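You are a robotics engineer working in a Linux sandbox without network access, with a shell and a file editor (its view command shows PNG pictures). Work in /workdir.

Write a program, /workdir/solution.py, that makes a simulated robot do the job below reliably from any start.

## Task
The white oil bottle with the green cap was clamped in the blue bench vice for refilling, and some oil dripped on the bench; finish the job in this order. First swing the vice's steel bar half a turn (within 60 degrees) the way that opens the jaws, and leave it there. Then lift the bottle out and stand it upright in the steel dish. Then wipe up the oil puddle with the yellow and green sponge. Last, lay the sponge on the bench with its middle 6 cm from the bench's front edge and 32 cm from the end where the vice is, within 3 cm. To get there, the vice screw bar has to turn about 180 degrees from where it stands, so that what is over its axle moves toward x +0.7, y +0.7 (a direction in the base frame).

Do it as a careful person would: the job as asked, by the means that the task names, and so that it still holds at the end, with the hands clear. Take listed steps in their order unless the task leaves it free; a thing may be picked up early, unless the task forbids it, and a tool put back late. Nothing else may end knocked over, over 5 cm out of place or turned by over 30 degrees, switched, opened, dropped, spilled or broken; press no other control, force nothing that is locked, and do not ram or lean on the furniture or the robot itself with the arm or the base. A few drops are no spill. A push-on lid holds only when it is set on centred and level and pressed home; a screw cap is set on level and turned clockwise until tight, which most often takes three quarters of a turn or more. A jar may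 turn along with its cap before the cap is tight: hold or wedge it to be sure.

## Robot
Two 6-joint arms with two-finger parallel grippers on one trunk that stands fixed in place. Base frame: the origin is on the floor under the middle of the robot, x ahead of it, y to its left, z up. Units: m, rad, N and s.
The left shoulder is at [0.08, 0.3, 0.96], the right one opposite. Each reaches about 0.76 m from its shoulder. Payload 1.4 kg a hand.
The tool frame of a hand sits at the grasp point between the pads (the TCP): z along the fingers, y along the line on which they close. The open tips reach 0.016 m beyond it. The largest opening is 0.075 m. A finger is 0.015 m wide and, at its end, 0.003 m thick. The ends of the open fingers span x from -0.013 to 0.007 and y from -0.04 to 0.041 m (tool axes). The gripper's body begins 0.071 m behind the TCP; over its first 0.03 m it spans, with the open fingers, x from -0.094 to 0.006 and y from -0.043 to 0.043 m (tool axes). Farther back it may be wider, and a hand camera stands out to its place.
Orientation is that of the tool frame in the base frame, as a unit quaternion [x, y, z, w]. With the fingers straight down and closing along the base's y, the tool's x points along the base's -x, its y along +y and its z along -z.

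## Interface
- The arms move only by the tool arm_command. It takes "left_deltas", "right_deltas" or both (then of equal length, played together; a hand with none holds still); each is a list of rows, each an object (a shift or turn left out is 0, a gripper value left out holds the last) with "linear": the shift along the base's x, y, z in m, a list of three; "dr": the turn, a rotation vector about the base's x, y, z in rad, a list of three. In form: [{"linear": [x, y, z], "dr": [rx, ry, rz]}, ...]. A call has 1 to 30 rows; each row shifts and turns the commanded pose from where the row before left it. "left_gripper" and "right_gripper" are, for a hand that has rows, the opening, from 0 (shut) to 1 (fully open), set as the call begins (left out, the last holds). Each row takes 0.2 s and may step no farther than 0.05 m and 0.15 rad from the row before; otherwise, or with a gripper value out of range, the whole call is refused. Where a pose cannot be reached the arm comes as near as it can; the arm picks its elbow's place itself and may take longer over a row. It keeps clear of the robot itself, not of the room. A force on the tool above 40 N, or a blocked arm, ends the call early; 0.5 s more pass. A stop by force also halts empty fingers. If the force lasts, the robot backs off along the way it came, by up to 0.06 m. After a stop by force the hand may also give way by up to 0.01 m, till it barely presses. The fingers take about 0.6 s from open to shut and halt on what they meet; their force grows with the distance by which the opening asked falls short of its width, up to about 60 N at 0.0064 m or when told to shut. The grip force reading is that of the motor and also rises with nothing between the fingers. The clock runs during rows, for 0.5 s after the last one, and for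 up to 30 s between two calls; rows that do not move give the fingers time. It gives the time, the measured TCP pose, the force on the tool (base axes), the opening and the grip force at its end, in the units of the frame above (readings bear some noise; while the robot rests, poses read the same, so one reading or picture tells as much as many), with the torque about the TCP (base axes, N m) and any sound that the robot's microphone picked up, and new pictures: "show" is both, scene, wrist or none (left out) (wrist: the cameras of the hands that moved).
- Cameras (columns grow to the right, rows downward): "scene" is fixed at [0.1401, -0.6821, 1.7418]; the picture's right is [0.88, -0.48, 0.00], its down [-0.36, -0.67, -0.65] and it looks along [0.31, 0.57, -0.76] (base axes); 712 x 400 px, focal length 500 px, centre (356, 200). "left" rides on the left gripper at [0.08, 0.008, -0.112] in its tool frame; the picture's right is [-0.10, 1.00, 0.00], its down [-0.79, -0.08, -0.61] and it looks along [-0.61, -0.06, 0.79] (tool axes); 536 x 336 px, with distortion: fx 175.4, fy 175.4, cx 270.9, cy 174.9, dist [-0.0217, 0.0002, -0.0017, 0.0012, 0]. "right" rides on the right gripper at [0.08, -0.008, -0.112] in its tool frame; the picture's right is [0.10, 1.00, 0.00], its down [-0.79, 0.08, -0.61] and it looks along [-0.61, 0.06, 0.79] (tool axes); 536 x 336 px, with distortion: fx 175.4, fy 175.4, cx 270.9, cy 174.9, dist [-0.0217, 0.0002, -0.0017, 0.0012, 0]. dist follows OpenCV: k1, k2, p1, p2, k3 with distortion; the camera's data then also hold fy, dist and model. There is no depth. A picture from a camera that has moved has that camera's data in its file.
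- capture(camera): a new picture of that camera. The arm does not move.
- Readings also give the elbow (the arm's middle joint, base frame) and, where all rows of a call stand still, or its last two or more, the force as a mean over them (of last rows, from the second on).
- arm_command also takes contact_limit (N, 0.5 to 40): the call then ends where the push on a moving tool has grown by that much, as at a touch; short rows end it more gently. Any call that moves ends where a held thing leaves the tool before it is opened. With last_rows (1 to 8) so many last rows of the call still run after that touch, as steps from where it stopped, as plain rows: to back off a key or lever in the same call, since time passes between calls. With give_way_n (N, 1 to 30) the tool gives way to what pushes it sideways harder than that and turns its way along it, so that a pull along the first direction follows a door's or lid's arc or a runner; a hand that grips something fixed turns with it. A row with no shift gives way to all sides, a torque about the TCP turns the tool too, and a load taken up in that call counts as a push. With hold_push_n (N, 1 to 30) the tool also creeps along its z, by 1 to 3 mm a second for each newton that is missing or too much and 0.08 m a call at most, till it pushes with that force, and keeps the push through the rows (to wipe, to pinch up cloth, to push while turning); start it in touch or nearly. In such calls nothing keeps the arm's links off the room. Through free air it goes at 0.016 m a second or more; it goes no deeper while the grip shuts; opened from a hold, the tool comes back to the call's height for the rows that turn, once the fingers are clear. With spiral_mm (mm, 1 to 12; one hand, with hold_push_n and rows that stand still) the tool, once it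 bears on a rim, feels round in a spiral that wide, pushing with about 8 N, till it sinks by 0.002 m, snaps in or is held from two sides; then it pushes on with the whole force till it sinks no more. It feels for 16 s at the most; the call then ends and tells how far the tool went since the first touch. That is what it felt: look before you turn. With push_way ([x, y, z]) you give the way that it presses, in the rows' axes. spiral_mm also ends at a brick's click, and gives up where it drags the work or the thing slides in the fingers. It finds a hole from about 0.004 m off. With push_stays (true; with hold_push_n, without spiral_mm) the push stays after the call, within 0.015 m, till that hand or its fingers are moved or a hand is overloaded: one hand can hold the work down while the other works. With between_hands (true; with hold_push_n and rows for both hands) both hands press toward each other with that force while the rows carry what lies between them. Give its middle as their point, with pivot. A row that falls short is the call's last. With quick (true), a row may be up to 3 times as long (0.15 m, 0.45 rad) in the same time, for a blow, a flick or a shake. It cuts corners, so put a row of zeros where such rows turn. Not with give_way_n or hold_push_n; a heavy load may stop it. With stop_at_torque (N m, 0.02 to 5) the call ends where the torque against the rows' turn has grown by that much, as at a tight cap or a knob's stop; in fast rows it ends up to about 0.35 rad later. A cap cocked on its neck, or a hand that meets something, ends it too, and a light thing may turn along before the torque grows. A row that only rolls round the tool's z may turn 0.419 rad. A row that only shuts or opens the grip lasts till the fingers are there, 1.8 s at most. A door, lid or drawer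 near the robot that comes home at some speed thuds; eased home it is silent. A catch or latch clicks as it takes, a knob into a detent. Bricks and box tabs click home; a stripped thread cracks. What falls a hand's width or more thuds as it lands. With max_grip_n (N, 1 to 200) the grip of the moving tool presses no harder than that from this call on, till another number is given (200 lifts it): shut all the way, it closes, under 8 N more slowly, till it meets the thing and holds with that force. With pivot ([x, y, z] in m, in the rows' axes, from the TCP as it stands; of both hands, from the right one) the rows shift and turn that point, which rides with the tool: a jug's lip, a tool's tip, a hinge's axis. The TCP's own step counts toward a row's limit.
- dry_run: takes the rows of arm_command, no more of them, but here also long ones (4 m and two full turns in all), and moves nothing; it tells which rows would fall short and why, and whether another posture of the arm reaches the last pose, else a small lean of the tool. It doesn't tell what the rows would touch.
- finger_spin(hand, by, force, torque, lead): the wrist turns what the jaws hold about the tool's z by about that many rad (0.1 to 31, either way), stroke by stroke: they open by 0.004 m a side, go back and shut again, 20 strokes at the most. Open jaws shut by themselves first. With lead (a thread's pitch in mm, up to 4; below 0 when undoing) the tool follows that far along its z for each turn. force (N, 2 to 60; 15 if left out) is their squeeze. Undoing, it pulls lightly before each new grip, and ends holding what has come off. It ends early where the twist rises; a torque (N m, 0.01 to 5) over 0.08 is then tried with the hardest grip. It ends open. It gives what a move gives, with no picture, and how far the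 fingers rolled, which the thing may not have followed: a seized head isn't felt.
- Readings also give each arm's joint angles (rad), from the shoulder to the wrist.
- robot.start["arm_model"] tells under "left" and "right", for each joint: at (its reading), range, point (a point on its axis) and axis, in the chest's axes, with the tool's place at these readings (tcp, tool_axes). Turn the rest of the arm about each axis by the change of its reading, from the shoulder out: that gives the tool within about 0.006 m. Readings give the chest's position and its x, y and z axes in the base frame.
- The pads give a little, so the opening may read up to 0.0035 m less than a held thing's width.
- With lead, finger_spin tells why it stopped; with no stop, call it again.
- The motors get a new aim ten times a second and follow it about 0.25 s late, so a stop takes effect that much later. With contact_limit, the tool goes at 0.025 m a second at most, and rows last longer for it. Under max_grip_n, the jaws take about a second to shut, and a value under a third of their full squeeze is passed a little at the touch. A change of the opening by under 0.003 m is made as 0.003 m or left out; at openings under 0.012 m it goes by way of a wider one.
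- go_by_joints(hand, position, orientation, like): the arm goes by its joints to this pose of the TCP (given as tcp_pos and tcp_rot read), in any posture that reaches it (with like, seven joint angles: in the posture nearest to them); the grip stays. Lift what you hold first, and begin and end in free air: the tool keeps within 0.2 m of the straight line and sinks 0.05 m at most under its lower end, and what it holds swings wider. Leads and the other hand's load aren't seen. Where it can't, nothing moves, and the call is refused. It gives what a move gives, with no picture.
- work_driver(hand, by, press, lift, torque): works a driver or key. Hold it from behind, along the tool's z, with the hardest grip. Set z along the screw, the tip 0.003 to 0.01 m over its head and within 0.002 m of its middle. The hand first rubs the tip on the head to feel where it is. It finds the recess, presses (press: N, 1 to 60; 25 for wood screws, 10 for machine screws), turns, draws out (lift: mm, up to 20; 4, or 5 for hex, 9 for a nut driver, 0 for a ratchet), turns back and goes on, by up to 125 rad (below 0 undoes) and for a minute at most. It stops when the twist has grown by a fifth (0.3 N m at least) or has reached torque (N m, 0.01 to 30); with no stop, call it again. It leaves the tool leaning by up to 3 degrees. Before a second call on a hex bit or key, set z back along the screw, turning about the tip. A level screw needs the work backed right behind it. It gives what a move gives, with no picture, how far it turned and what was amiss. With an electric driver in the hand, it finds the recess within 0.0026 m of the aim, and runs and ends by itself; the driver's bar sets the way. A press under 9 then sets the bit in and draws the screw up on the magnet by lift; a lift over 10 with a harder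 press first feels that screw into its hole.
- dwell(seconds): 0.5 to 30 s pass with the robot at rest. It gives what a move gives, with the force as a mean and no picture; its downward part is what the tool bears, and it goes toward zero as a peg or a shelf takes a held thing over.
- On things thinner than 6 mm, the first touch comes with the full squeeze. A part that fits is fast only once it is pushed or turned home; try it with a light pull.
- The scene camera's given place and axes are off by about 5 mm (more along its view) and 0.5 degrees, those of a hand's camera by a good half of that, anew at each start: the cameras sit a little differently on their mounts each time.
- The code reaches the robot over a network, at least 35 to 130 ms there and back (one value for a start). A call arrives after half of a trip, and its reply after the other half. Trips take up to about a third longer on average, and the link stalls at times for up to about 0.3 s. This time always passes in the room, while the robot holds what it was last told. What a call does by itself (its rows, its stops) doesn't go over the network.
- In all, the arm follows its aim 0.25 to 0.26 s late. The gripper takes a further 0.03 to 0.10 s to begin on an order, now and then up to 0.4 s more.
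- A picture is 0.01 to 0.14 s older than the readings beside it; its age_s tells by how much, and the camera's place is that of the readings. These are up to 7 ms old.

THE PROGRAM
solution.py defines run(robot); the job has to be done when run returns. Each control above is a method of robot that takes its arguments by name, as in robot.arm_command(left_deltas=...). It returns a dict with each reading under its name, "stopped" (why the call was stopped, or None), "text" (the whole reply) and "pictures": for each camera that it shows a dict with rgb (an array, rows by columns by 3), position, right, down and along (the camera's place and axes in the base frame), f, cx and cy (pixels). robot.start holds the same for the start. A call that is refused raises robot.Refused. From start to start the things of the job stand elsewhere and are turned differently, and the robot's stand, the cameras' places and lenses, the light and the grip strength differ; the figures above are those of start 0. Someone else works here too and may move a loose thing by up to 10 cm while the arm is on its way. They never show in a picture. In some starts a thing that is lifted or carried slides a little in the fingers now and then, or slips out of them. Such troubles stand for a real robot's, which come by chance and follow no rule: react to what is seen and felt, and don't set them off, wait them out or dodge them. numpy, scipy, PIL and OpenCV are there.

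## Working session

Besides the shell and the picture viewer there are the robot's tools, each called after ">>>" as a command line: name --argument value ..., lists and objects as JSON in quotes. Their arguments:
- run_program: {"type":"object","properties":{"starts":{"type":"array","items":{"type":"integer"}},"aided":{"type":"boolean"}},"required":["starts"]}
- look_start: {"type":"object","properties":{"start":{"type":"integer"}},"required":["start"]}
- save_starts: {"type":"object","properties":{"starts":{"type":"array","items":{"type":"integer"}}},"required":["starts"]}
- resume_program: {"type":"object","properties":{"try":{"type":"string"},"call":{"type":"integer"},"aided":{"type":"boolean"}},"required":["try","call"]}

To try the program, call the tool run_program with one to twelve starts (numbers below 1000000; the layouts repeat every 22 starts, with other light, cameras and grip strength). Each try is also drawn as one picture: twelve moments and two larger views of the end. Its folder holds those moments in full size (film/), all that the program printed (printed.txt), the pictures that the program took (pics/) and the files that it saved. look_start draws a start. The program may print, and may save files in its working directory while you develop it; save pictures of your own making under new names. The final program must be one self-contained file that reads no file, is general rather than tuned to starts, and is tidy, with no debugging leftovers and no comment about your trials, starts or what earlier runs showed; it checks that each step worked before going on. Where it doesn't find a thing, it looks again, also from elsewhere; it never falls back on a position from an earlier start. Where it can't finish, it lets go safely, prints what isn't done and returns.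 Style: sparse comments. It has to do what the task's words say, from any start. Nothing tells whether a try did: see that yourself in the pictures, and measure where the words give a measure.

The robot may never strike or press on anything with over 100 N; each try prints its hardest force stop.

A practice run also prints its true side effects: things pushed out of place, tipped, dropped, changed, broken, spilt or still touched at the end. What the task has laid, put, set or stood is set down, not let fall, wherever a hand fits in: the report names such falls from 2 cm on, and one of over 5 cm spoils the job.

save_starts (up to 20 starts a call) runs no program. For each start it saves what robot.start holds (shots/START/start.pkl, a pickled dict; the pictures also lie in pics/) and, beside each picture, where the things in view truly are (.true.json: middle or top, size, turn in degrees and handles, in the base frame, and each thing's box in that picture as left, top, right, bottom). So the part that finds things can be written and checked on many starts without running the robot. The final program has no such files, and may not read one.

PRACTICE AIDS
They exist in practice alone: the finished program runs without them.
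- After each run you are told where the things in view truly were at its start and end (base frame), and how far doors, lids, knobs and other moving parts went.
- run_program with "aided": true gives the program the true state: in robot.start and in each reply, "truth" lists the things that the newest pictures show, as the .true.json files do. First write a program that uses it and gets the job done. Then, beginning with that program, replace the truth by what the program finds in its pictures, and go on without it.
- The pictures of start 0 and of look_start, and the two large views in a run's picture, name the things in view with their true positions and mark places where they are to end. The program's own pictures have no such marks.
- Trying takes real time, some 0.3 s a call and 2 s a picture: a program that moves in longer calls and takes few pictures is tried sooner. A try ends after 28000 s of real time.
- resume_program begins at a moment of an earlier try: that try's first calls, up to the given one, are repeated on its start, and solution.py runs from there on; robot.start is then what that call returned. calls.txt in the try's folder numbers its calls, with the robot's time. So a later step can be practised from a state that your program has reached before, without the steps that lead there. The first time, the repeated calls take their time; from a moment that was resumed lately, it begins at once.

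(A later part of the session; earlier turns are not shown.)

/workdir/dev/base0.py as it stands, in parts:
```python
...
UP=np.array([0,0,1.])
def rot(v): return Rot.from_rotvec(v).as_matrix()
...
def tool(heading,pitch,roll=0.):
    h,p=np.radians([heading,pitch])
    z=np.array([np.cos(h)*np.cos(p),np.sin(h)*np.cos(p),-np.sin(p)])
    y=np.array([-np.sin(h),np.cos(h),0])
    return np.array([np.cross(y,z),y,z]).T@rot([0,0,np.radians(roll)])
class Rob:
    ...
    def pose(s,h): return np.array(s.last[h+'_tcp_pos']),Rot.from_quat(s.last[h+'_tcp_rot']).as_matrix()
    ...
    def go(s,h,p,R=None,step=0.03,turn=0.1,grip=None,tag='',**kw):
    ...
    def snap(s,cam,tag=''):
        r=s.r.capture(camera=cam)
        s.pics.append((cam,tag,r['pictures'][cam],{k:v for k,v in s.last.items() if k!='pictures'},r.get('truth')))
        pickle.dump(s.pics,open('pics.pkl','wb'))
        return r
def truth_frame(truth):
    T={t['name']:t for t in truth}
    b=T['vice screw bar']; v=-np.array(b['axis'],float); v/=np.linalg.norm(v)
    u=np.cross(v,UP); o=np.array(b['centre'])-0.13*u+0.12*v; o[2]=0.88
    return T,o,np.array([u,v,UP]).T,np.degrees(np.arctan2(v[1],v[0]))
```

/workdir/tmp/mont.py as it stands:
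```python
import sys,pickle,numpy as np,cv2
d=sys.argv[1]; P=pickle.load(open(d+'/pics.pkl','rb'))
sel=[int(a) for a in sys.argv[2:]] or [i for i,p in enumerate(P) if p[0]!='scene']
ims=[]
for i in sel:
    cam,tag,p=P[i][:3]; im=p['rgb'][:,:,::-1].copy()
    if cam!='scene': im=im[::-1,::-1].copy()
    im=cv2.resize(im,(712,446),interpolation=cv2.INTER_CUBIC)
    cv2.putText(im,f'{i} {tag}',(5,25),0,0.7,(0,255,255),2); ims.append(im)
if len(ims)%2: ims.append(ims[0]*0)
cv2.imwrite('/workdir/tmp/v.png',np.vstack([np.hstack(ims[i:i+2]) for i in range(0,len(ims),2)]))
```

```bash
cd /workdir; cat > dev/e2.py <<'E'
def run(robot):
    b=Rob(robot)
    T,o,B,hv=truth_frame(robot.start['truth'])
    W=lambda *x:o+B@np.array(x)
    def tr(name):
        for t in b.last['truth']:
            if t['name']==name: return t
    def fix(h,tag=''):
        p,R=b.pose(h); c,C=b.cmd[h]
    p,R=b.pose('left'); b.go('left',p+[0,0,0.10],grip=0,tag='up')
    Rb=tool(hv+5,30)
    A=lambda a,v=-0.115,r=0.058:W(0.13+r*np.cos(np.radians(a)),v,0.046+r*np.sin(np.radians(a)))
    b.go('left',A(155,-0.18),Rb,tag='pre'); b.go('left',A(155),tag='in',step=0.015)
    for a in range(165,246,10):
        b.go('left',A(a),step=0.005,tag=f'a{a}'); print('   bar',(tr('vice screw bar') or {}).get('now'))
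    b.snap('left','p1'); b.snap('scene')
    b.go('left',A(235,-0.18),tag='out'); b.go('left',A(25,-0.18),tag='over'); b.snap('left','p2')
    b.go('left',A(25),tag='in',step=0.015)
    for a in range(40,176,15):
        b.go('left',A(a),step=0.005,tag=f'a{a}'); print('   bar',(tr('vice screw bar') or {}).get('now'))
    b.snap('left','p3')
    b.go('left',A(160,-0.18),tag='out'); b.snap('left','p4')
    b.go('left',[0.35,0.35,1.0],tool(0,60),tag='park')
    p,R=b.pose('right'); b.go('right',p+[0,0,0.15],tag='up')
    cap=np.array(T['lid']['centre']); Rg=tool(28,12)
    b.go('right',cap-0.08*Rg[:,2],Rg,tag='pre'); b.snap('right','pre')
    b.go('right',cap,tag='at',step=0.015); b.snap('right','at')
    b.go('right',cap,grip=0,max_grip_n=30,tag='grip'); b.go('right',cap,tag='grip'); b.snap('right','grip')
    b.go('right',cap+[0,0,0.03],step=0.01,tag='lift'); r=b.snap('right','lift'); b.last['truth']=r['truth']; print(tr('silicone oil bottle'))
    b.go('right',cap+[0,0,0.07]+0.1*B[:,0],step=0.015,tag='lift'); r=b.snap('scene'); b.last['truth']=r['truth']; print(tr('silicone oil bottle'))
    di=np.array(T['steel parts dish']['centre']); Rd=tool(-3,12)
    b.go('right',[di[0],di[1],1.07],Rd,tag='over'); r=b.snap('right','overdish'); b.last['truth']=r['truth']; print(tr('silicone oil bottle'))
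    b.go('right',[di[0],di[1],0.99],contact_limit=5,step=0.01,tag='down'); r=b.snap('scene'); b.last['truth']=r['truth']; print(tr('silicone oil bottle'))
    b.snap('right','indish')
    c=b.cmd['right'][0]
    b.go('right',c,grip=1,tag='open'); b.go('right',c-0.06*Rd[:,2]+[0,0,0.04],tag='back'); r=b.snap('scene'); b.last['truth']=r['truth']; print(tr('silicone oil bottle'))
E
cat dev/base0.py dev/e2.py > solution.py
```

```text
(no output)
```

>>> run_program --starts '[0]' --aided true

```text
start 0: the program ran to its end; ended at 62 s after 52 calls; force stops 0; side effects: sponge was laid on the spill, not wiped over it; picture: runs/005_start0/film.png
truly, at the start (base frame, m): vice screw bar middle [0.587, 0.078, 0.926], turned to 2880.0 degrees (shut 0.0, open 200.0); silicone oil bottle middle [0.658, 0.014, 1.004], turned -135.0 degrees; steel parts dish middle [0.587, -0.332, 0.901], turned -135.0 degrees; sponge middle [0.433, -0.385, 0.896]; ink pad middle [0.265, -0.548, 0.888], turned -135.0 degrees; battery charger middle [0.509, -0.537, 0.904], turned -135.0 degrees; spare battery pack middle [0.523, -0.552, 0.927], turned -135.0 degrees; left side bench drawer middle [0.623, -0.379, 0.741], slid to 0.0 (shut 0.0, open 0.385); vice jaw middle [0.64, 0.025, 0.95], slid to 0.048 (shut 0.0, open 0.08); lid middle [0.658, 0.014, 1.061], turned -135.0 degrees
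truly, at the end (base frame, m): vice screw bar middle [0.585, 0.08, 0.926], turned to 3028.6 degrees (shut 0.0, open 200.0); silicone oil bottle middle [0.59, -0.329, 0.955], turned -166.0 degrees; steel parts dish middle [0.587, -0.332, 0.901], turned -135.0 degrees; sponge middle [0.433, -0.385, 0.896]; lid middle [0.59, -0.329, 1.012], turned -166.0 degrees; spare battery pack middle [0.523, -0.552, 0.927], turned -135.0 degrees; battery charger middle [0.509, -0.537, 0.904], turned -135.0 degrees; left side bench drawer middle [0.623, -0.379, 0.741], slid to 0.0 (shut 0.0, open 0.385); battery charger cord middle [0.632, -0.625, 0.886]; route card middle [0.849, -0.283, 0.881], turned -135.0 degrees; vice jaw middle [0.638, 0.027, 0.95], slid to 0.0505 (shut 0.0, open 0.08); ink pad middle [0.265, -0.548, 0.888], turned -135.0 degrees; battery charger plug middle [0.691, -0.691, 0.942], turned -135.0 degrees; second right small parts cabinet drawer middle [0.878, -0.547, 1.055], slid to 0.0 (shut 0.0, open 0.125); top right small parts cabinet drawer middle [0.878, -0.547, 1.128], slid to 0.0 (shut 0.0, open 0.125); third right small parts cabinet drawer middle [0.878, -0.547, 0.982], slid to 0.0 (shut 0.0, open 0.125)
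truly, parts that move: vice screw bar turns from 0 (shut) to 200 (open) degrees: 2880 at the start, 2880 to 3028.6 on the way, 3028.6 at the end; left side bench drawer slides from 0 (shut) to 385 (open) mm: 0 at the start, 0 to 0 on the way, 0 at the end; vice jaw slides from 0 (shut) to 80 (open) mm: 48 at the start, 48 to 50.5 on the way, 50.5 at the end; second right small parts cabinet drawer slides from 0 (shut) to 125 (open) mm: 0 at the start, 0 to 0 on the way, 0 at the end; top right small parts cabinet drawer slides from 0 (shut) to 125 (open) mm: 0 at the start, 0 to 0 on the way, 0 at the end; third right small parts cabinet drawer slides from 0 (shut) to 125 (open) mm: 0 at the start, 0 to 0 on the way, 0 at the end; second third small parts cabinet drawer slides from 0 (shut) to 125 (open) mm: 0 at the start, 0 to 0 on the way, 0 at the end; bottom right small parts cabinet drawer slides from 0 (shut) to 125 (open) mm: 0 at the start, 0 to 0 on the way, 0 at the end
tre': [0.583, -0.051, 1.054], 'size': [0.046, 0.046, 0.123], 'yaw': -135.0, 'tilt': 2, 'foot_top_z': [0.991, 1.117]}
over t=55.6 right p=[ 0.5847 -0.3302  1.0595] err=[ -2.3   1.8 -10.5] rerr=[-0.1  2.2  0.1] F=[-1.1, 0.0, -0.1] T=[-0.03, 0.0, 0.07] gap=0.0229 gf=28.8 q=[-0.059, 0.147, 0.0, 1.904, -0.232, 1.562, -0.005] 
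{'name': 'silicone oil bottle', 'centre': [0.58, -0.329, 0.999], 'size': [0.046, 0.046, 0.123], 'yaw': -166.0, 'tilt': 2, 'foot_top_z': [0.936, 1.061]}
down t=59.4 right p=[ 0.5886 -0.3305  1.0168] err=[ 1.6  1.5 26.8] rerr=[-0.3 -1.4  0.1] F=[0.1, 0.3, -1.6] T=[0.02, -0.07, -0.04] gap=0.0229 gf=28.6 q=[-0.059, 0.215, 0.0, 2.065, -0.527, 1.56, -0.007] stopped in row 9 (right hand): the force on the tool changed by as much as was asked; the commanded pose now lies on the row's line, as far along as the tool got
time: 59.4
left_tcp_pos: [0.3506, 0.3484, 0.9965]
left_tcp_rot: [0.002, 0.966, -0.004, 0.257]
left_wrist_force: [0.3, 0.1, 0.6]
left_ft_torque: [-0.04, 0.03, 0.02]
left_finger_gap: 0.0
left_grip_force: 45.9
left_joint angles: [-0.201, -0.218, 0.0, 1.991, 0.859, 1.463, -0.176]
left_elbow: [0.024, 0.2928, 1.2179]
right_tcp_pos: [0.5886, -0.3305, 1.0168]
right_tcp_rot: [0.018, 0.769, -0.018, 0.639]
right_wrist_force: [0.1, 0.3, -1.6]
right_ft_torque: [0.02, -0.07, -0.04]
right_finger_gap: 0.0229
right_grip_force: 28.6
right_joint angles: [-0.059, 0.215, 0.0, 2.065, -0.527, 1.56, -0.007]
right_elbow: [0.1359, -0.3052, 1.218]
right joints allow a turn about the tool's z of: [1.92, -1.92]
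chest position: [0.0001, 0.0001, 0.96]
chest axes: [[1.0, 0.0, 0.0], [0.0, 1.0, 0.0], [0.0, 0.0, 1.0]]
stopped in row 9 (right hand): the force on the tool changed by as much as was asked; the commanded pose now lies on the row's line, as far along as the tool got
{'name': 'silicone oil bottle', 'centre': [0.588, -0.33, 0.956], 'size': [0.046, 0.046, 0.123], 'yaw': -166.0, 'tilt': 2, 'foot_top_z': [0.894, 1.018]}
open t=60.6 right p=[ 0.5861 -0.3306  1.0107] err=[-2.5 -0.1 -6.1] rerr=[ 0.   1.9 -0. ] F=[-0.4, 1.0, -1.2] T=[-0.03, -0.06, 0.0] gap=0.075 gf=0.2 q=[-0.061, 0.215, 0.0, 2.059, -0.487, 1.56, -0.007] 
back t=61.8 right p=[ 0.5325 -0.3278  1.0697] err=[ 2.5 -0.4  0.4] rerr=[0.  1.  0.2] F=[5.2, 0.7, 0.4] T=[-0.02, -0.13, -0.06] gap=0.075 gf=0.1 q=[-0.063, -0.066, 0.0, 2.129, -0.29, 1.559, -0.007] 
{'name': 'silicone oil bottle', 'centre': [0.59, -0.329, 0.955], 'size': [0.046, 0.046, 0.123], 'yaw': -166.0, 'tilt': 0, 'foot_top_z': [0.894, 1.017]}
```

```bash
cd /workdir; grep -E "^(a[0-9]|   bar|pre|in |at|grip|lift|out|over|\{)" runs/005_start0/printed.txt | sed 's/ q=.*//' | cut -c1-200; python3 tmp/mont.py runs/005_start0 0 3 5 7 10 12
```

```text
pre t=4.5 left p=[0.5844 0.1619 0.9567] err=[2.7 4.3 6.2] rerr=[ 0.1 -0.   0.8] F=[-4.7, 0.5, 0.8] T=[0.03, 0.01, 0.09] gap=0.0 gf=45.5
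in t=6.1 left p=[0.6279 0.1125 0.9544] err=[0.2 0.9 3.9] rerr=[-0.1 -0.6 -0.3] F=[-7.4, 2.4, -1.9] T=[0.01, -0.1, -0.04] gap=0.0 gf=45.2
a165 t=7.2 left p=[0.6293 0.1139 0.9468] err=[-0.9 -0.2  5.8] rerr=[ 0.1 -0.1 -0.3] F=[-1.9, -0.1, 1.5] T=[0.03, 0.07, -0.02] gap=0.0 gf=45.8
   bar 2880.0
a175 t=8.4 left p=[0.6324 0.1141 0.9393] err=[ 1.  -1.2  8.2] rerr=[ 0.  -0.5 -0.1] F=[0.3, -0.1, 2.3] T=[0.02, 0.01, 0.0] gap=0.0 gf=46.0
   bar 2880.0
a185 t=9.6 left p=[0.6337 0.1141 0.9315] err=[ 2.3 -1.2 10.6] rerr=[ 0.  -0.9 -0.1] F=[0.9, -0.1, 2.0] T=[0.01, 0.06, -0.04] gap=0.0 gf=46.0
   bar 2880.2
a195 t=10.7 left p=[0.6349 0.1118 0.9289] err=[ 4.7 -2.3 17.9] rerr=[-0.4 -2.3 -0.3] F=[3.7, 0.0, 3.6] T=[0.07, 0.06, 0.0] gap=0.0 gf=45.6
   bar 2881.9
a205 t=11.9 left p=[0.6348 0.111  0.9255] err=[ 7.1 -0.6 24. ] rerr=[-0.6 -3.1 -0.2] F=[-0.8, 0.4, 4.0] T=[0.03, 0.13, -0.03] gap=0.0 gf=45.3
   bar 2884.7
a215 t=13.1 left p=[0.635  0.1095 0.9204] err=[10.9  1.4 27.7] rerr=[-0.8 -4.  -0.2] F=[0.6, 0.9, 3.8] T=[0.03, 0.11, -0.07] gap=0.0 gf=46.0
   bar 2890.0
a225 t=14.2 left p=[0.6341 0.1079 0.9142] err=[14.6  4.4 29.2] rerr=[-0.6 -5.   0.5] F=[0.8, 1.4, 3.1] T=[-0.01, 0.11, -0.08] gap=0.0 gf=46.0
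   bar 2897.3
a235 t=15.4 left p=[0.6323 0.1065 0.9093] err=[18.2  8.5 30.8] rerr=[-0.3 -5.5  1.4] F=[3.0, 1.8, 3.4] T=[0.04, 0.09, -0.09] gap=0.0 gf=45.8
   bar 2903.8
a245 t=16.6 left p=[0.6298 0.1041 0.9033] err=[21.9 12.3 29.9] rerr=[ 0.1 -5.9  2.1] F=[3.6, 2.3, 3.0] T=[0.03, 0.05, -0.08] gap=0.0 gf=45.1
   bar 2912.4
out t=17.9 left p=[0.5701 0.1436 0.8714] err=[ 2.  -0.4 -7.1] rerr=[0.1 0.  0.5] F=[5.1, -1.9, -2.9] T=[-0.07, -0.09, 0.08] gap=0.0 gf=46.1
over t=19.2 left p=[0.5096 0.0821 0.9497] err=[ 2.2 -1.2 -0.8] rerr=[-0.  -0.2 -0.4] F=[5.2, -1.7, -1.3] T=[0.0, -0.14, -0.06] gap=0.0 gf=46.2
in t=20.9 left p=[0.5392 0.0491 0.9504] err=[-14.2  11.8  -0.1] rerr=[ 1.3  3.1 -0.1] F=[-14.0, 9.6, 2.3] T=[-0.16, -0.42, -0.08] gap=0.0 gf=45.8
a40 t=22.2 left p=[0.5393 0.0507 0.9509] err=[-19.8   7.7 -12.4] rerr=[ 1.8  4.6 -0.1] F=[-12.8, 5.6, 0.2] T=[-0.05, -0.2, 0.01] gap=0.0 gf=45.9
   bar 2917.1
a55 t=23.6 left p=[0.5402 0.0533 0.952 ] err=[-26.8   2.4 -21.5] rerr=[ 1.7  6.6 -1. ] F=[-14.3, 5.1, -1.2] T=[-0.14, -0.26, 0.06] gap=0.0 gf=46.0
   bar 2917.9
a70 t=25.0 left p=[0.5436 0.0571 0.9569] err=[-32.9  -3.3 -23.6] rerr=[ 1.   8.1 -2.3] F=[-13.9, 3.8, -0.5] T=[-0.15, -0.22, 0.0] gap=0.0 gf=45.8
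   bar 2922.8
a85 t=26.3 left p=[0.5491 0.0623 0.9627] err=[-37.9  -8.6 -21.1] rerr=[ 0.   8.9 -3.1] F=[-9.3, 1.7, 0.5] T=[-0.09, -0.15, 0.0] gap=0.0 gf=45.8
   bar 2930.3
a100 t=27.7 left p=[0.5569 0.0712 0.9687] err=[-40.8 -10.4 -14.4] rerr=[-1.   9.2 -3.6] F=[-19.9, 4.8, -0.6] T=[-0.13, -0.19, 0.03] gap=0.0 gf=45.9
   bar 2941.2
a115 t=29.1 left p=[0.5721 0.0856 0.9739] err=[-35.8  -6.2  -4.7] rerr=[-1.4  8.  -3. ] F=[-13.1, 2.1, 1.3] T=[-0.15, 0.17, -0.12] gap=0.0 gf=46.0
   bar 2963.7
a130 t=30.4 left p=[0.6002 0.0906 0.9714] err=[-16.7 -10.2   1. ] rerr=[-1.2  3.  -2.3] F=[-4.0, 0.2, 0.4] T=[-0.07, 0.1, -0.01] gap=0.0 gf=45.4
   bar 2993.7
a145 t=31.8 left p=[0.6131 0.0976 0.9652] err=[-11.  -10.5   5.9] rerr=[-1.4  1.4 -1.8] F=[-9.1, 0.7, -0.2] T=[-0.05, 0.16, 0.01] gap=0.0 gf=45.5
   bar 3011.9
a160 t=33.2 left p=[0.6208 0.1012 0.9607] err=[ -8.3 -11.8  14.9] rerr=[-1.6  0.2 -1.9] F=[-7.7, 1.3, 2.9] T=[0.0, -0.04, 0.0] gap=0.0 gf=45.9
   bar 3020.8
a175 t=34.5 left p=[0.6214 0.1015 0.9598] err=[-10.  -13.8  28.7] rerr=[-2.6 -0.  -2.9] F=[-7.2, 1.8, 8.0] T=[0.0, 0.08, 0.04] gap=0.0 gf=45.9
   bar 3021.4
out t=35.8 left p=[0.5872 0.1574 0.9408] err=[ 4.1 -1.6 -5. ] rerr=[-0.7  0.  -0.4] F=[8.2, 0.4, -0.3] T=[-0.1, -0.07, -0.02] gap=0.0 gf=46.1
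pre t=43.9 right p=[ 0.5869 -0.0256  1.0758] err=[-2.  -2.9 -1.8] rerr=[-0.1  0.5 -0.3] F=[-3.4, -2.2, 0.4] T=[-0.03, 0.14, -0.05] gap=0.075 gf=0.1
at t=45.8 right p=[0.6569 0.0128 1.0672] err=[-1.1 -1.2  6.2] rerr=[ 0.5 -0.5 -0.3] F=[-8.7, -4.9, -2.4] T=[0.08, -0.05, -0.02] gap=0.075 gf=0.0
grip t=48.6 right p=[0.6567 0.0142 1.0672] err=[-1.3  0.2  6.2] rerr=[ 0.1 -0.4 -0. ] F=[-4.4, -2.9, 0.0] T=[0.02, -0.07, -0.01] gap=0.0229 gf=28.5
grip t=49.4 right p=[0.6569 0.014  1.0672] err=[-1.1  0.   6.2] rerr=[ 0.1 -0.3 -0.1] F=[-4.1, -3.1, -0.7] T=[0.03, -0.08, -0.06] gap=0.0229 gf=29.5
lift t=50.8 right p=[0.6555 0.0126 1.0827] err=[-2.5 -1.4 -8.3] rerr=[-0.8  1.2 -0.3] F=[-8.2, -5.2, -4.2] T=[0.06, -0.07, -0.03] gap=0.0229 gf=28.7
{'name': 'silicone oil bottle', 'centre': [0.653, 0.013, 1.019], 'size': [0.046, 0.046, 0.123], 'yaw': -135.0, 'tilt': 2, 'foot_top_z': [0.956, 1.081]}
lift t=53.0 right p=[ 0.5874 -0.053   1.1171] err=[  0.1   3.7 -13.9] rerr=[-0.9  1.7 -0.2] F=[6.7, 2.2, 2.3] T=[0.01, 0.0, -0.03] gap=0.0229 gf=28.9
{'name': 'silicone oil bottle', 'centre': [0.583, -0.051, 1.054], 'size': [0.046, 0.046, 0.123], 'yaw': -135.0, 'tilt': 2, 'foot_top_z': [0.991, 1.117]}
over t=55.6 right p=[ 0.5847 -0.3302  1.0595] err=[ -2.3   1.8 -10.5] rerr=[-0.1  2.2  0.1] F=[-1.1, 0.0, -0.1] T=[-0.03, 0.0, 0.07] gap=0.0229 gf=28.8
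{'name': 'silicone oil bottle', 'centre': [0.58, -0.329, 0.999], 'size': [0.046, 0.046, 0.123], 'yaw': -166.0, 'tilt': 2, 'foot_top_z': [0.936, 1.061]}
{'name': 'silicone oil bottle', 'centre': [0.588, -0.33, 0.956], 'size': [0.046, 0.046, 0.123], 'yaw': -166.0, 'tilt': 2, 'foot_top_z': [0.894, 1.018]}
{'name': 'silicone oil bottle', 'centre': [0.59, -0.329, 0.955], 'size': [0.046, 0.046, 0.123], 'yaw': -166.0, 'tilt': 0, 'foot_top_z': [0.894, 1.017]}
```

View /workdir/tmp/v.png

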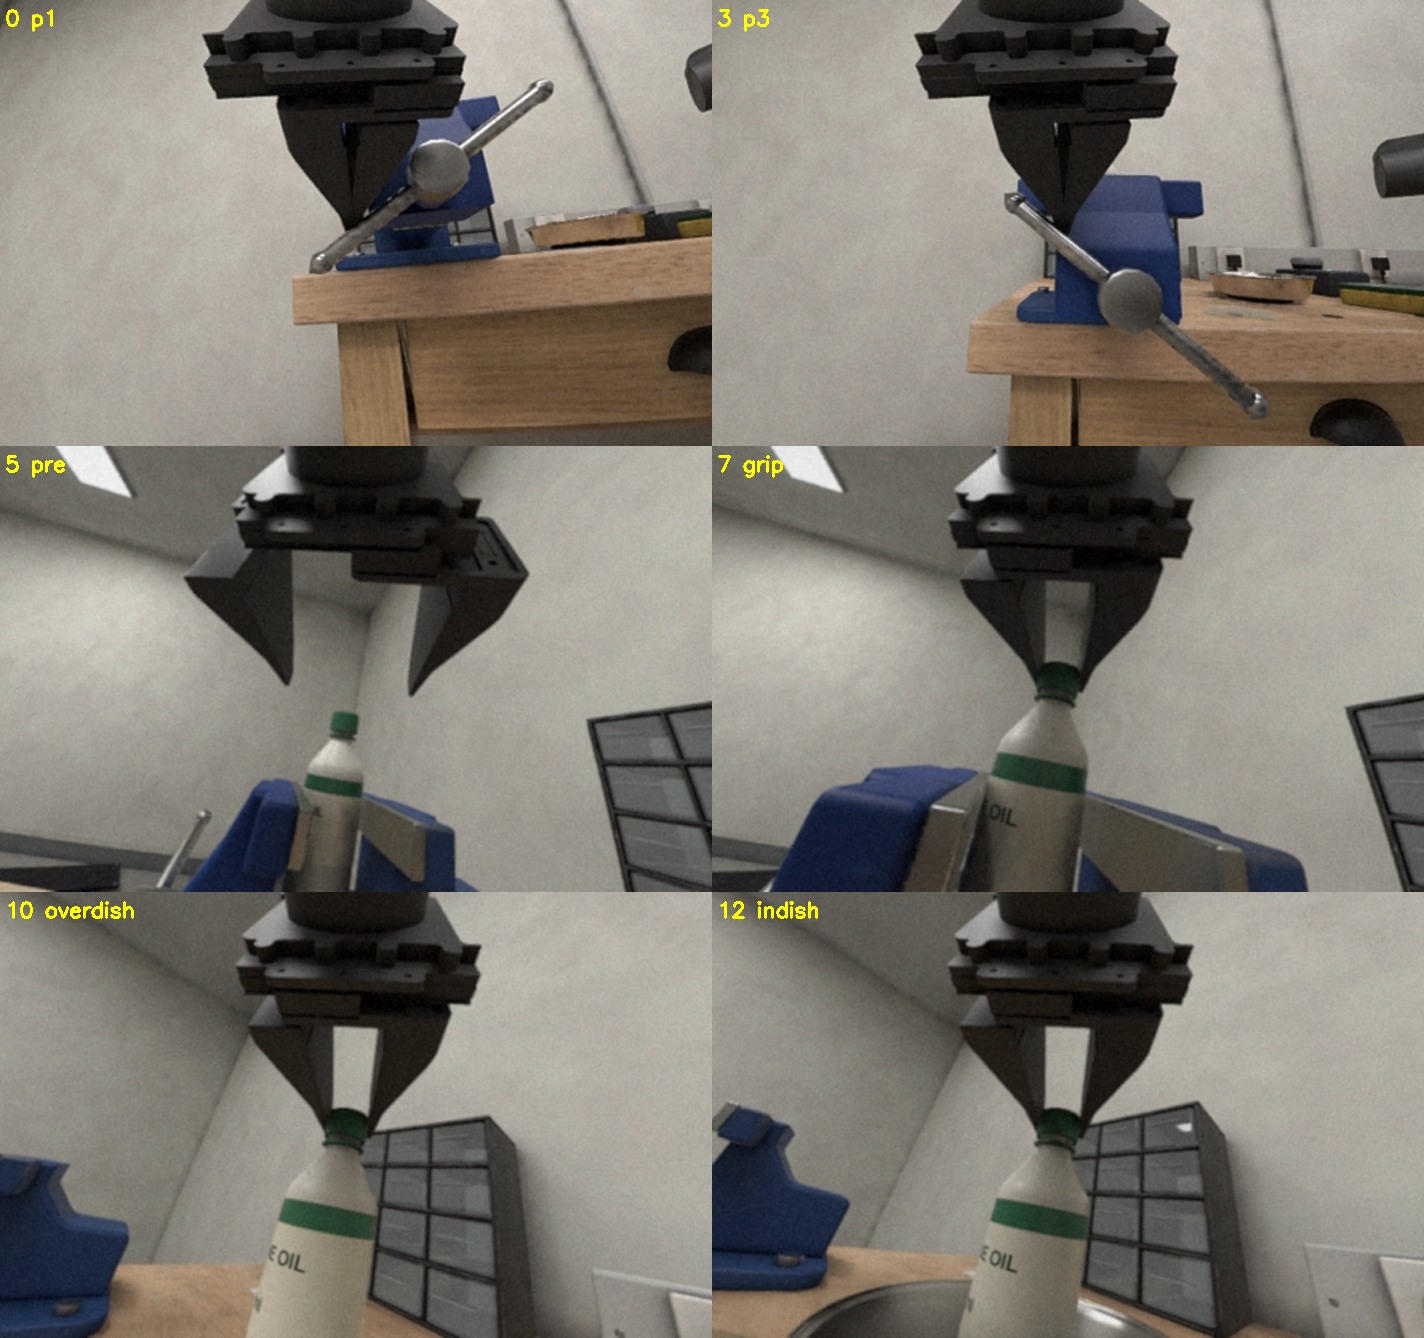

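```bash
cd /workdir; cat >> dev/base0.py <<'E'
def servo(b,h,p,R,tol=0.0015,n=4,tag='',**kw):
    p=np.array(p,float)
    b.go(h,p,R,tag=tag,**kw)
    for i in range(n):
        m,M=b.pose(h)
        if np.linalg.norm(m-p)<tol: break
        c,C=b.cmd[h]
        b.go(h,c+p-m,R@M.T@C,tag=f'  fix {(1000*(m-p)).round(1)}')
    print('  final',(1000*(b.pose(h)[0]-p)).round(1))
def rel(b,h,d,w=(0,0,0),**kw):
    c,C=b.cmd[h]; b.go(h,c+np.array(d),rot(w)@C,**kw)
E
cat > dev/e3.py <<'E'
def run(robot):
    b=Rob(robot)
    T,o,B,hv=truth_frame(robot.start['truth'])
    W=lambda *x:o+B@np.array(x)
    def look(cam,tag):
        r=b.snap(cam,tag)
        for t in r['truth']:
            if t['name']=='sponge': print('   SPONGE',t['centre'],t['corners'],t['top_z'])
    h='right'
    p,R=b.pose(h); b.go(h,p+[0,0,0.12],tag='up')
    sp=np.array(T['sponge']['centre']); co=np.array(T['sponge']['corners']); e=max([co[1]-co[0],co[2]-co[1]],key=lambda x:np.linalg.norm(x[:2]))
    hd=(np.degrees(np.arctan2(e[1],e[0]))+90)%180-90
    Rs=tool(hd,45); g=np.array([sp[0],sp[1],0.88+0.025])
    b.go(h,g-0.07*Rs[:,2],Rs,tag='pre'); look(h,'pre')
    servo(b,h,g,Rs,tag='at'); look(h,'at')
    rel(b,h,[0,0,0],grip=0,max_grip_n=15,tag='grip'); rel(b,h,[0,0,0],tag='grip'); look(h,'grip')
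    rel(b,h,[0,0,0.07],tag='lift'); look(h,'lift')
    Rw=tool(12,45); f=np.array([np.cos(0.21),np.sin(0.21),0]); l=np.cross(UP,f)
    c=W(0.31,0.07,0.025)
    b.go(h,c+0.05*l+[0,0,0.05],Rw,tag='over'); look(h,'over')
    servo(b,h,c+0.05*l+[0,0,0.008],Rw,tag='near'); look(h,'near')
    for i in range(4):
        rel(b,h,[0,0,-0.008],0.02*l,tag='press')
    look(h,'pressed')
    for i in range(4):
        rel(b,h,-0.025*l,step=0.008,tag='wipe')
    look(h,'wiped')
    b.go(h,c-0.08*f+[0,0,0.08],Rw,tag='up'); look(h,'after')
    b.go(h,[0.3,-0.45,1.05],tool(-20,45),tag='away'); look('scene','after')
E
cat dev/base0.py dev/e3.py > solution.py
```

```text
(no output)
```

>>> run_program --starts '[0]' --aided true

```text
start 0: the program ran to its end; ended at 30 s after 29 calls; force stops 0; side effects: sponge is still touched; picture: runs/006_start0/film.png
truly, at the start (base frame, m): vice screw bar middle [0.587, 0.078, 0.926], turned to 2880.0 degrees (shut 0.0, open 200.0); silicone oil bottle middle [0.658, 0.014, 1.004], turned -135.0 degrees; steel parts dish middle [0.587, -0.332, 0.901], turned -135.0 degrees; sponge middle [0.433, -0.385, 0.896]; ink pad middle [0.265, -0.548, 0.888], turned -135.0 degrees; battery charger middle [0.509, -0.537, 0.904], turned -135.0 degrees; spare battery pack middle [0.523, -0.552, 0.927], turned -135.0 degrees; left side bench drawer middle [0.623, -0.379, 0.741], slid to 0.0 (shut 0.0, open 0.385); vice jaw middle [0.64, 0.025, 0.95], slid to 0.048 (shut 0.0, open 0.08); lid middle [0.658, 0.014, 1.061], turned -135.0 degrees
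truly, at the end (base frame, m): vice screw bar middle [0.587, 0.078, 0.926], turned to 2880.0 degrees (shut 0.0, open 200.0); silicone oil bottle middle [0.658, 0.014, 1.004], turned -135.0 degrees; steel parts dish middle [0.587, -0.332, 0.901], turned -135.0 degrees; sponge middle [0.303, -0.453, 1.029]; side bench top top [0.366, -0.748, 0.88], turned -135.0 degrees; ink pad middle [0.265, -0.548, 0.888], turned -135.0 degrees; battery charger middle [0.509, -0.537, 0.904], turned -135.0 degrees; spare battery pack middle [0.523, -0.552, 0.927], turned -135.0 degrees; parts scale tare button middle [0.289, -0.721, 0.899], slid to -0.0 (shut 0.0, open 0.002); parts scale middle [0.389, -0.742, 0.889], turned -135.0 degrees; vice jaw middle [0.64, 0.025, 0.95], slid to 0.048 (shut 0.0, open 0.08); battery charger cord middle [0.632, -0.625, 0.886]; lid middle [0.658, 0.014, 1.061], turned -135.0 degrees
truly, parts that move: vice screw bar turns from 0 (shut) to 200 (open) degrees: 2880 at the start, 2880 to 2880 on the way, 2880 at the end; left side bench drawer slides from 0 (shut) to 385 (open) mm: 0 at the start, 0 to 0 on the way, 0 at the end; vice jaw slides from 0 (shut) to 80 (open) mm: 48 at the start, 48 to 48 on the way, 48 at the end; parts scale tare button slides from 0 (shut) to 2 (open) mm: -0 at the start, -0 to -0 on the way, -0 at the end; bottom third small parts cabinet drawer slides from 0 (shut) to 125 (open) mm: 0 at the start, 0 to 0 on the way, 0 at the end; bottom right small parts cabinet drawer slides from 0 (shut) to 125 (open) mm: 0 at the start, 0 to 0 on the way, 0 at the end; third third small parts cabinet drawer slides from 0 (shut) to 125 (open) mm: 0 at the start, 0 to 0 on the way, 0 at the end; third right small parts cabinet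 drawer slides from 0 (shut) to 125 (open) mm: 0 at the start, 0 to 0 on the way, 0 at the end
  0.9101] err=[ 2.6 -2.1 11.8] rerr=[ 0.3 -1.4 -0.4] F=[-9.6, -2.8, 1.4] T=[0.0, -0.07, 0.0] gap=0.0278 gf=9.6 q=[0.321, 0.604, 0.0, 1.471, 0.288, 1.648, 0.08] 
press t=17.7 right p=[ 0.5878 -0.1344  0.9082] err=[ 4.7 -1.7 17.9] rerr=[ 0.6 -2.3 -0.3] F=[-4.5, -1.4, 4.4] T=[-0.05, 0.06, -0.03] gap=0.0278 gf=9.4 q=[0.319, 0.616, 0.0, 1.456, 0.295, 1.646, 0.08] 
press t=18.5 right p=[ 0.5896 -0.1334  0.9068] err=[ 6.5 -0.7 24.5] rerr=[ 0.7 -3.1 -0.3] F=[-6.8, -2.7, 3.3] T=[-0.01, -0.05, -0.02] gap=0.0279 gf=11.0 q=[0.321, 0.63, 0.0, 1.435, 0.307, 1.646, 0.079] 
press t=19.2 right p=[ 0.592  -0.1338  0.9049] err=[ 8.9 -1.1 30.6] rerr=[ 0.8 -4.  -0.4] F=[-7.0, -1.3, 5.3] T=[0.01, -0.15, -0.09] gap=0.0279 gf=10.3 q=[0.318, 0.642, 0.0, 1.421, 0.314, 1.646, 0.079] 
   SPONGE [0.593, -0.134, 0.897] [[0.64, -0.157, 0.885], [0.629, -0.096, 0.909], [0.547, -0.11, 0.888], [0.559, -0.174, 0.887]] 0.915
wipe t=20.7 right p=[ 0.5949 -0.1416  0.9046] err=[ 6.6 15.5 30.3] rerr=[ 2.6 -3.6  1.3] F=[-2.1, 2.4, 8.3] T=[-0.01, 0.05, -0.08] gap=0.0279 gf=10.7 q=[0.286, 0.642, 0.0, 1.421, 0.309, 1.578, 0.054] 
wipe t=22.0 right p=[ 0.6034 -0.1591  0.9057] err=[ 9.9 22.5 31.4] rerr=[ 3.6 -4.4  2.1] F=[-0.7, 3.1, 5.7] T=[0.02, 0.09, -0.07] gap=0.0279 gf=10.0 q=[0.239, 0.646, 0.0, 1.424, 0.286, 1.527, 0.021] 
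wipe t=23.4 right p=[ 0.6115 -0.185   0.906 ] err=[12.8 21.  31.7] rerr=[ 3.5 -5.2  2. ] F=[-1.6, 2.6, 4.5] T=[0.0, 0.06, -0.07] gap=0.0278 gf=9.7 q=[0.185, 0.646, 0.0, 1.428, 0.272, 1.492, -0.021] 
wipe t=24.8 right p=[ 0.6173 -0.2079  0.9057] err=[13.4 22.6 31.4] rerr=[ 3.5 -5.4  2.2] F=[-6.3, 2.8, 3.9] T=[0.05, -0.02, -0.08] gap=0.0278 gf=10.5 q=[0.134, 0.653, 0.0, 1.421, 0.272, 1.456, -0.058] 
   SPONGE [0.62, -0.201, 0.898] [[0.668, -0.219, 0.883], [0.65, -0.158, 0.89], [0.574, -0.177, 0.891], [0.585, -0.24, 0.908]] 0.918
up t=26.4 right p=[ 0.5204 -0.2013  0.9813] err=[ 4.6 -1.  -3.7] rerr=[0.1 0.1 0.4] F=[8.1, 0.6, 2.0] T=[0.0, 0.05, 0.1] gap=0.0278 gf=9.6 q=[0.209, 0.239, 0.0, 1.707, 0.412, 1.564, -0.005] 
   SPONGE [0.524, -0.202, 0.967] [[0.57, -0.225, 0.957], [0.556, -0.161, 0.955], [0.477, -0.178, 0.958], [0.49, -0.242, 0.956]] 0.988
away t=29.4 right p=[ 0.3016 -0.4497  1.0428] err=[ 1.6  0.3 -7.2] rerr=[ 0.3  0.8 -0.3] F=[1.6, 1.3, -2.2] T=[-0.07, -0.04, -0.11] gap=0.0278 gf=9.0 q=[-0.637, -0.452, 0.0, 2.066, 0.778, 1.375, -0.206] 
   SPONGE [0.303, -0.453, 1.029] [[0.329, -0.498, 1.018], [0.352, -0.436, 1.017], [0.277, -0.408, 1.02], [0.253, -0.469, 1.017]] 1.049
```

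```bash
cd /workdir; head -22 runs/006_start0/printed.txt | sed 's/ q=.*//' | cut -c1-200; python3 tmp/mont.py runs/006_start0 0 1 2 6 8 9
```

```text
up t=1.5 right p=[ 0.3039 -0.2983  1.0022] err=[-2.8 -0.1 -2.1] rerr=[-0.1  0.6  0. ] F=[-1.4, -1.0, -2.0] T=[0.01, -0.03, -0.01] gap=0.075 gf=0.1
pre t=4.0 right p=[ 0.3935 -0.3574  0.9535] err=[ 1.3 -0.5 -1. ] rerr=[0.2 0.6 0.5] F=[2.1, -0.2, 1.2] T=[0.01, 0.1, 0.02] gap=0.075 gf=0.1
   SPONGE [0.433, -0.385, 0.896] [[0.454, -0.435, 0.909], [0.487, -0.386, 0.883], [0.413, -0.335, 0.883], [0.38, -0.385, 0.897]] 0.912
at t=5.3 right p=[ 0.4317 -0.385   0.9053] err=[-1.3  0.   0.3] rerr=[ 0.   0.1 -0.1] F=[-2.4, 1.9, 0.6] T=[0.03, 0.12, -0.04] gap=0.075 gf=0.0
  final [-1.3  0.   0.3]
   SPONGE [0.433, -0.385, 0.896] [[0.454, -0.435, 0.909], [0.487, -0.386, 0.883], [0.413, -0.335, 0.883], [0.38, -0.385, 0.897]] 0.912
grip t=9.7 right p=[ 0.4353 -0.3859  0.9072] err=[ 2.3 -0.9  2.2] rerr=[-0.3 -0.4 -0.1] F=[-1.2, 0.6, 1.8] T=[0.03, 0.07, -0.01] gap=0.0307 gf=8.8
grip t=10.5 right p=[ 0.4353 -0.386   0.9072] err=[ 2.3 -1.   2.2] rerr=[-0.3 -0.4 -0.1] F=[-0.6, 1.1, 1.8] T=[-0.02, 0.07, 0.03] gap=0.0307 gf=9.1
   SPONGE [0.435, -0.387, 0.898] [[0.451, -0.437, 0.886], [0.488, -0.384, 0.885], [0.42, -0.337, 0.888], [0.382, -0.39, 0.886]] 0.916
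lift t=11.7 right p=[ 0.4338 -0.3856  0.9686] err=[ 0.8 -0.6 -6.4] rerr=[-0.1  0.6  0.1] F=[-1.8, 0.0, -3.4] T=[0.02, -0.13, -0.04] gap=0.0278 gf=9.4
   SPONGE [0.434, -0.388, 0.956] [[0.449, -0.437, 0.945], [0.486, -0.384, 0.944], [0.42, -0.338, 0.947], [0.382, -0.391, 0.944]] 0.976
over t=14.3 right p=[ 0.5832 -0.1378  0.9574] err=[-0.4 -3.1  2.4] rerr=[ 0.  -0.7 -0.5] F=[-8.3, -3.6, -2.9] T=[0.04, -0.07, -0.04] gap=0.0278 gf=9.5
   SPONGE [0.587, -0.138, 0.944] [[0.633, -0.162, 0.935], [0.621, -0.098, 0.933], [0.541, -0.114, 0.934], [0.553, -0.178, 0.932]] 0.965
near t=15.4 right p=[ 0.5842 -0.1368  0.9197] err=[ 0.6 -2.1  6.7] rerr=[ 0.  -0.5 -0.5] F=[1.8, -1.0, 1.5] T=[-0.05, 0.1, -0.07] gap=0.0278 gf=9.3
  fix [ 0.6 -2.1  6.7] t=16.1 right p=[ 0.5844 -0.1349  0.9125] err=[ 1.3 -2.2  6.2] rerr=[ 0.1 -0.5 -0.5] F=[0.2, -1.0, 2.3] T=[-0.01, 0.07, -0.05] gap=0.0278 gf=9.7
  final [ 0.8 -0.2 -0.5]
   SPONGE [0.588, -0.136, 0.9] [[0.634, -0.16, 0.889], [0.621, -0.096, 0.887], [0.542, -0.112, 0.89], [0.554, -0.176, 0.888]] 0.919
press t=16.9 right p=[ 0.5857 -0.1348  0.9101] err=[ 2.6 -2.1 11.8] rerr=[ 0.3 -1.4 -0.4] F=[-9.6, -2.8, 1.4] T=[0.0, -0.07, 0.0] gap=0.0278 gf=9.6
press t=17.7 right p=[ 0.5878 -0.1344  0.9082] err=[ 4.7 -1.7 17.9] rerr=[ 0.6 -2.3 -0.3] F=[-4.5, -1.4, 4.4] T=[-0.05, 0.06, -0.03] gap=0.0278 gf=9.4
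press t=18.5 right p=[ 0.5896 -0.1334  0.9068] err=[ 6.5 -0.7 24.5] rerr=[ 0.7 -3.1 -0.3] F=[-6.8, -2.7, 3.3] T=[-0.01, -0.05, -0.02] gap=0.0279 gf=11.0
press t=19.2 right p=[ 0.592  -0.1338  0.9049] err=[ 8.9 -1.1 30.6] rerr=[ 0.8 -4.  -0.4] F=[-7.0, -1.3, 5.3] T=[0.01, -0.15, -0.09] gap=0.0279 gf=10.3
   SPONGE [0.593, -0.134, 0.897] [[0.64, -0.157, 0.885], [0.629, -0.096, 0.909], [0.547, -0.11, 0.888], [0.559, -0.174, 0.887]] 0.915
```

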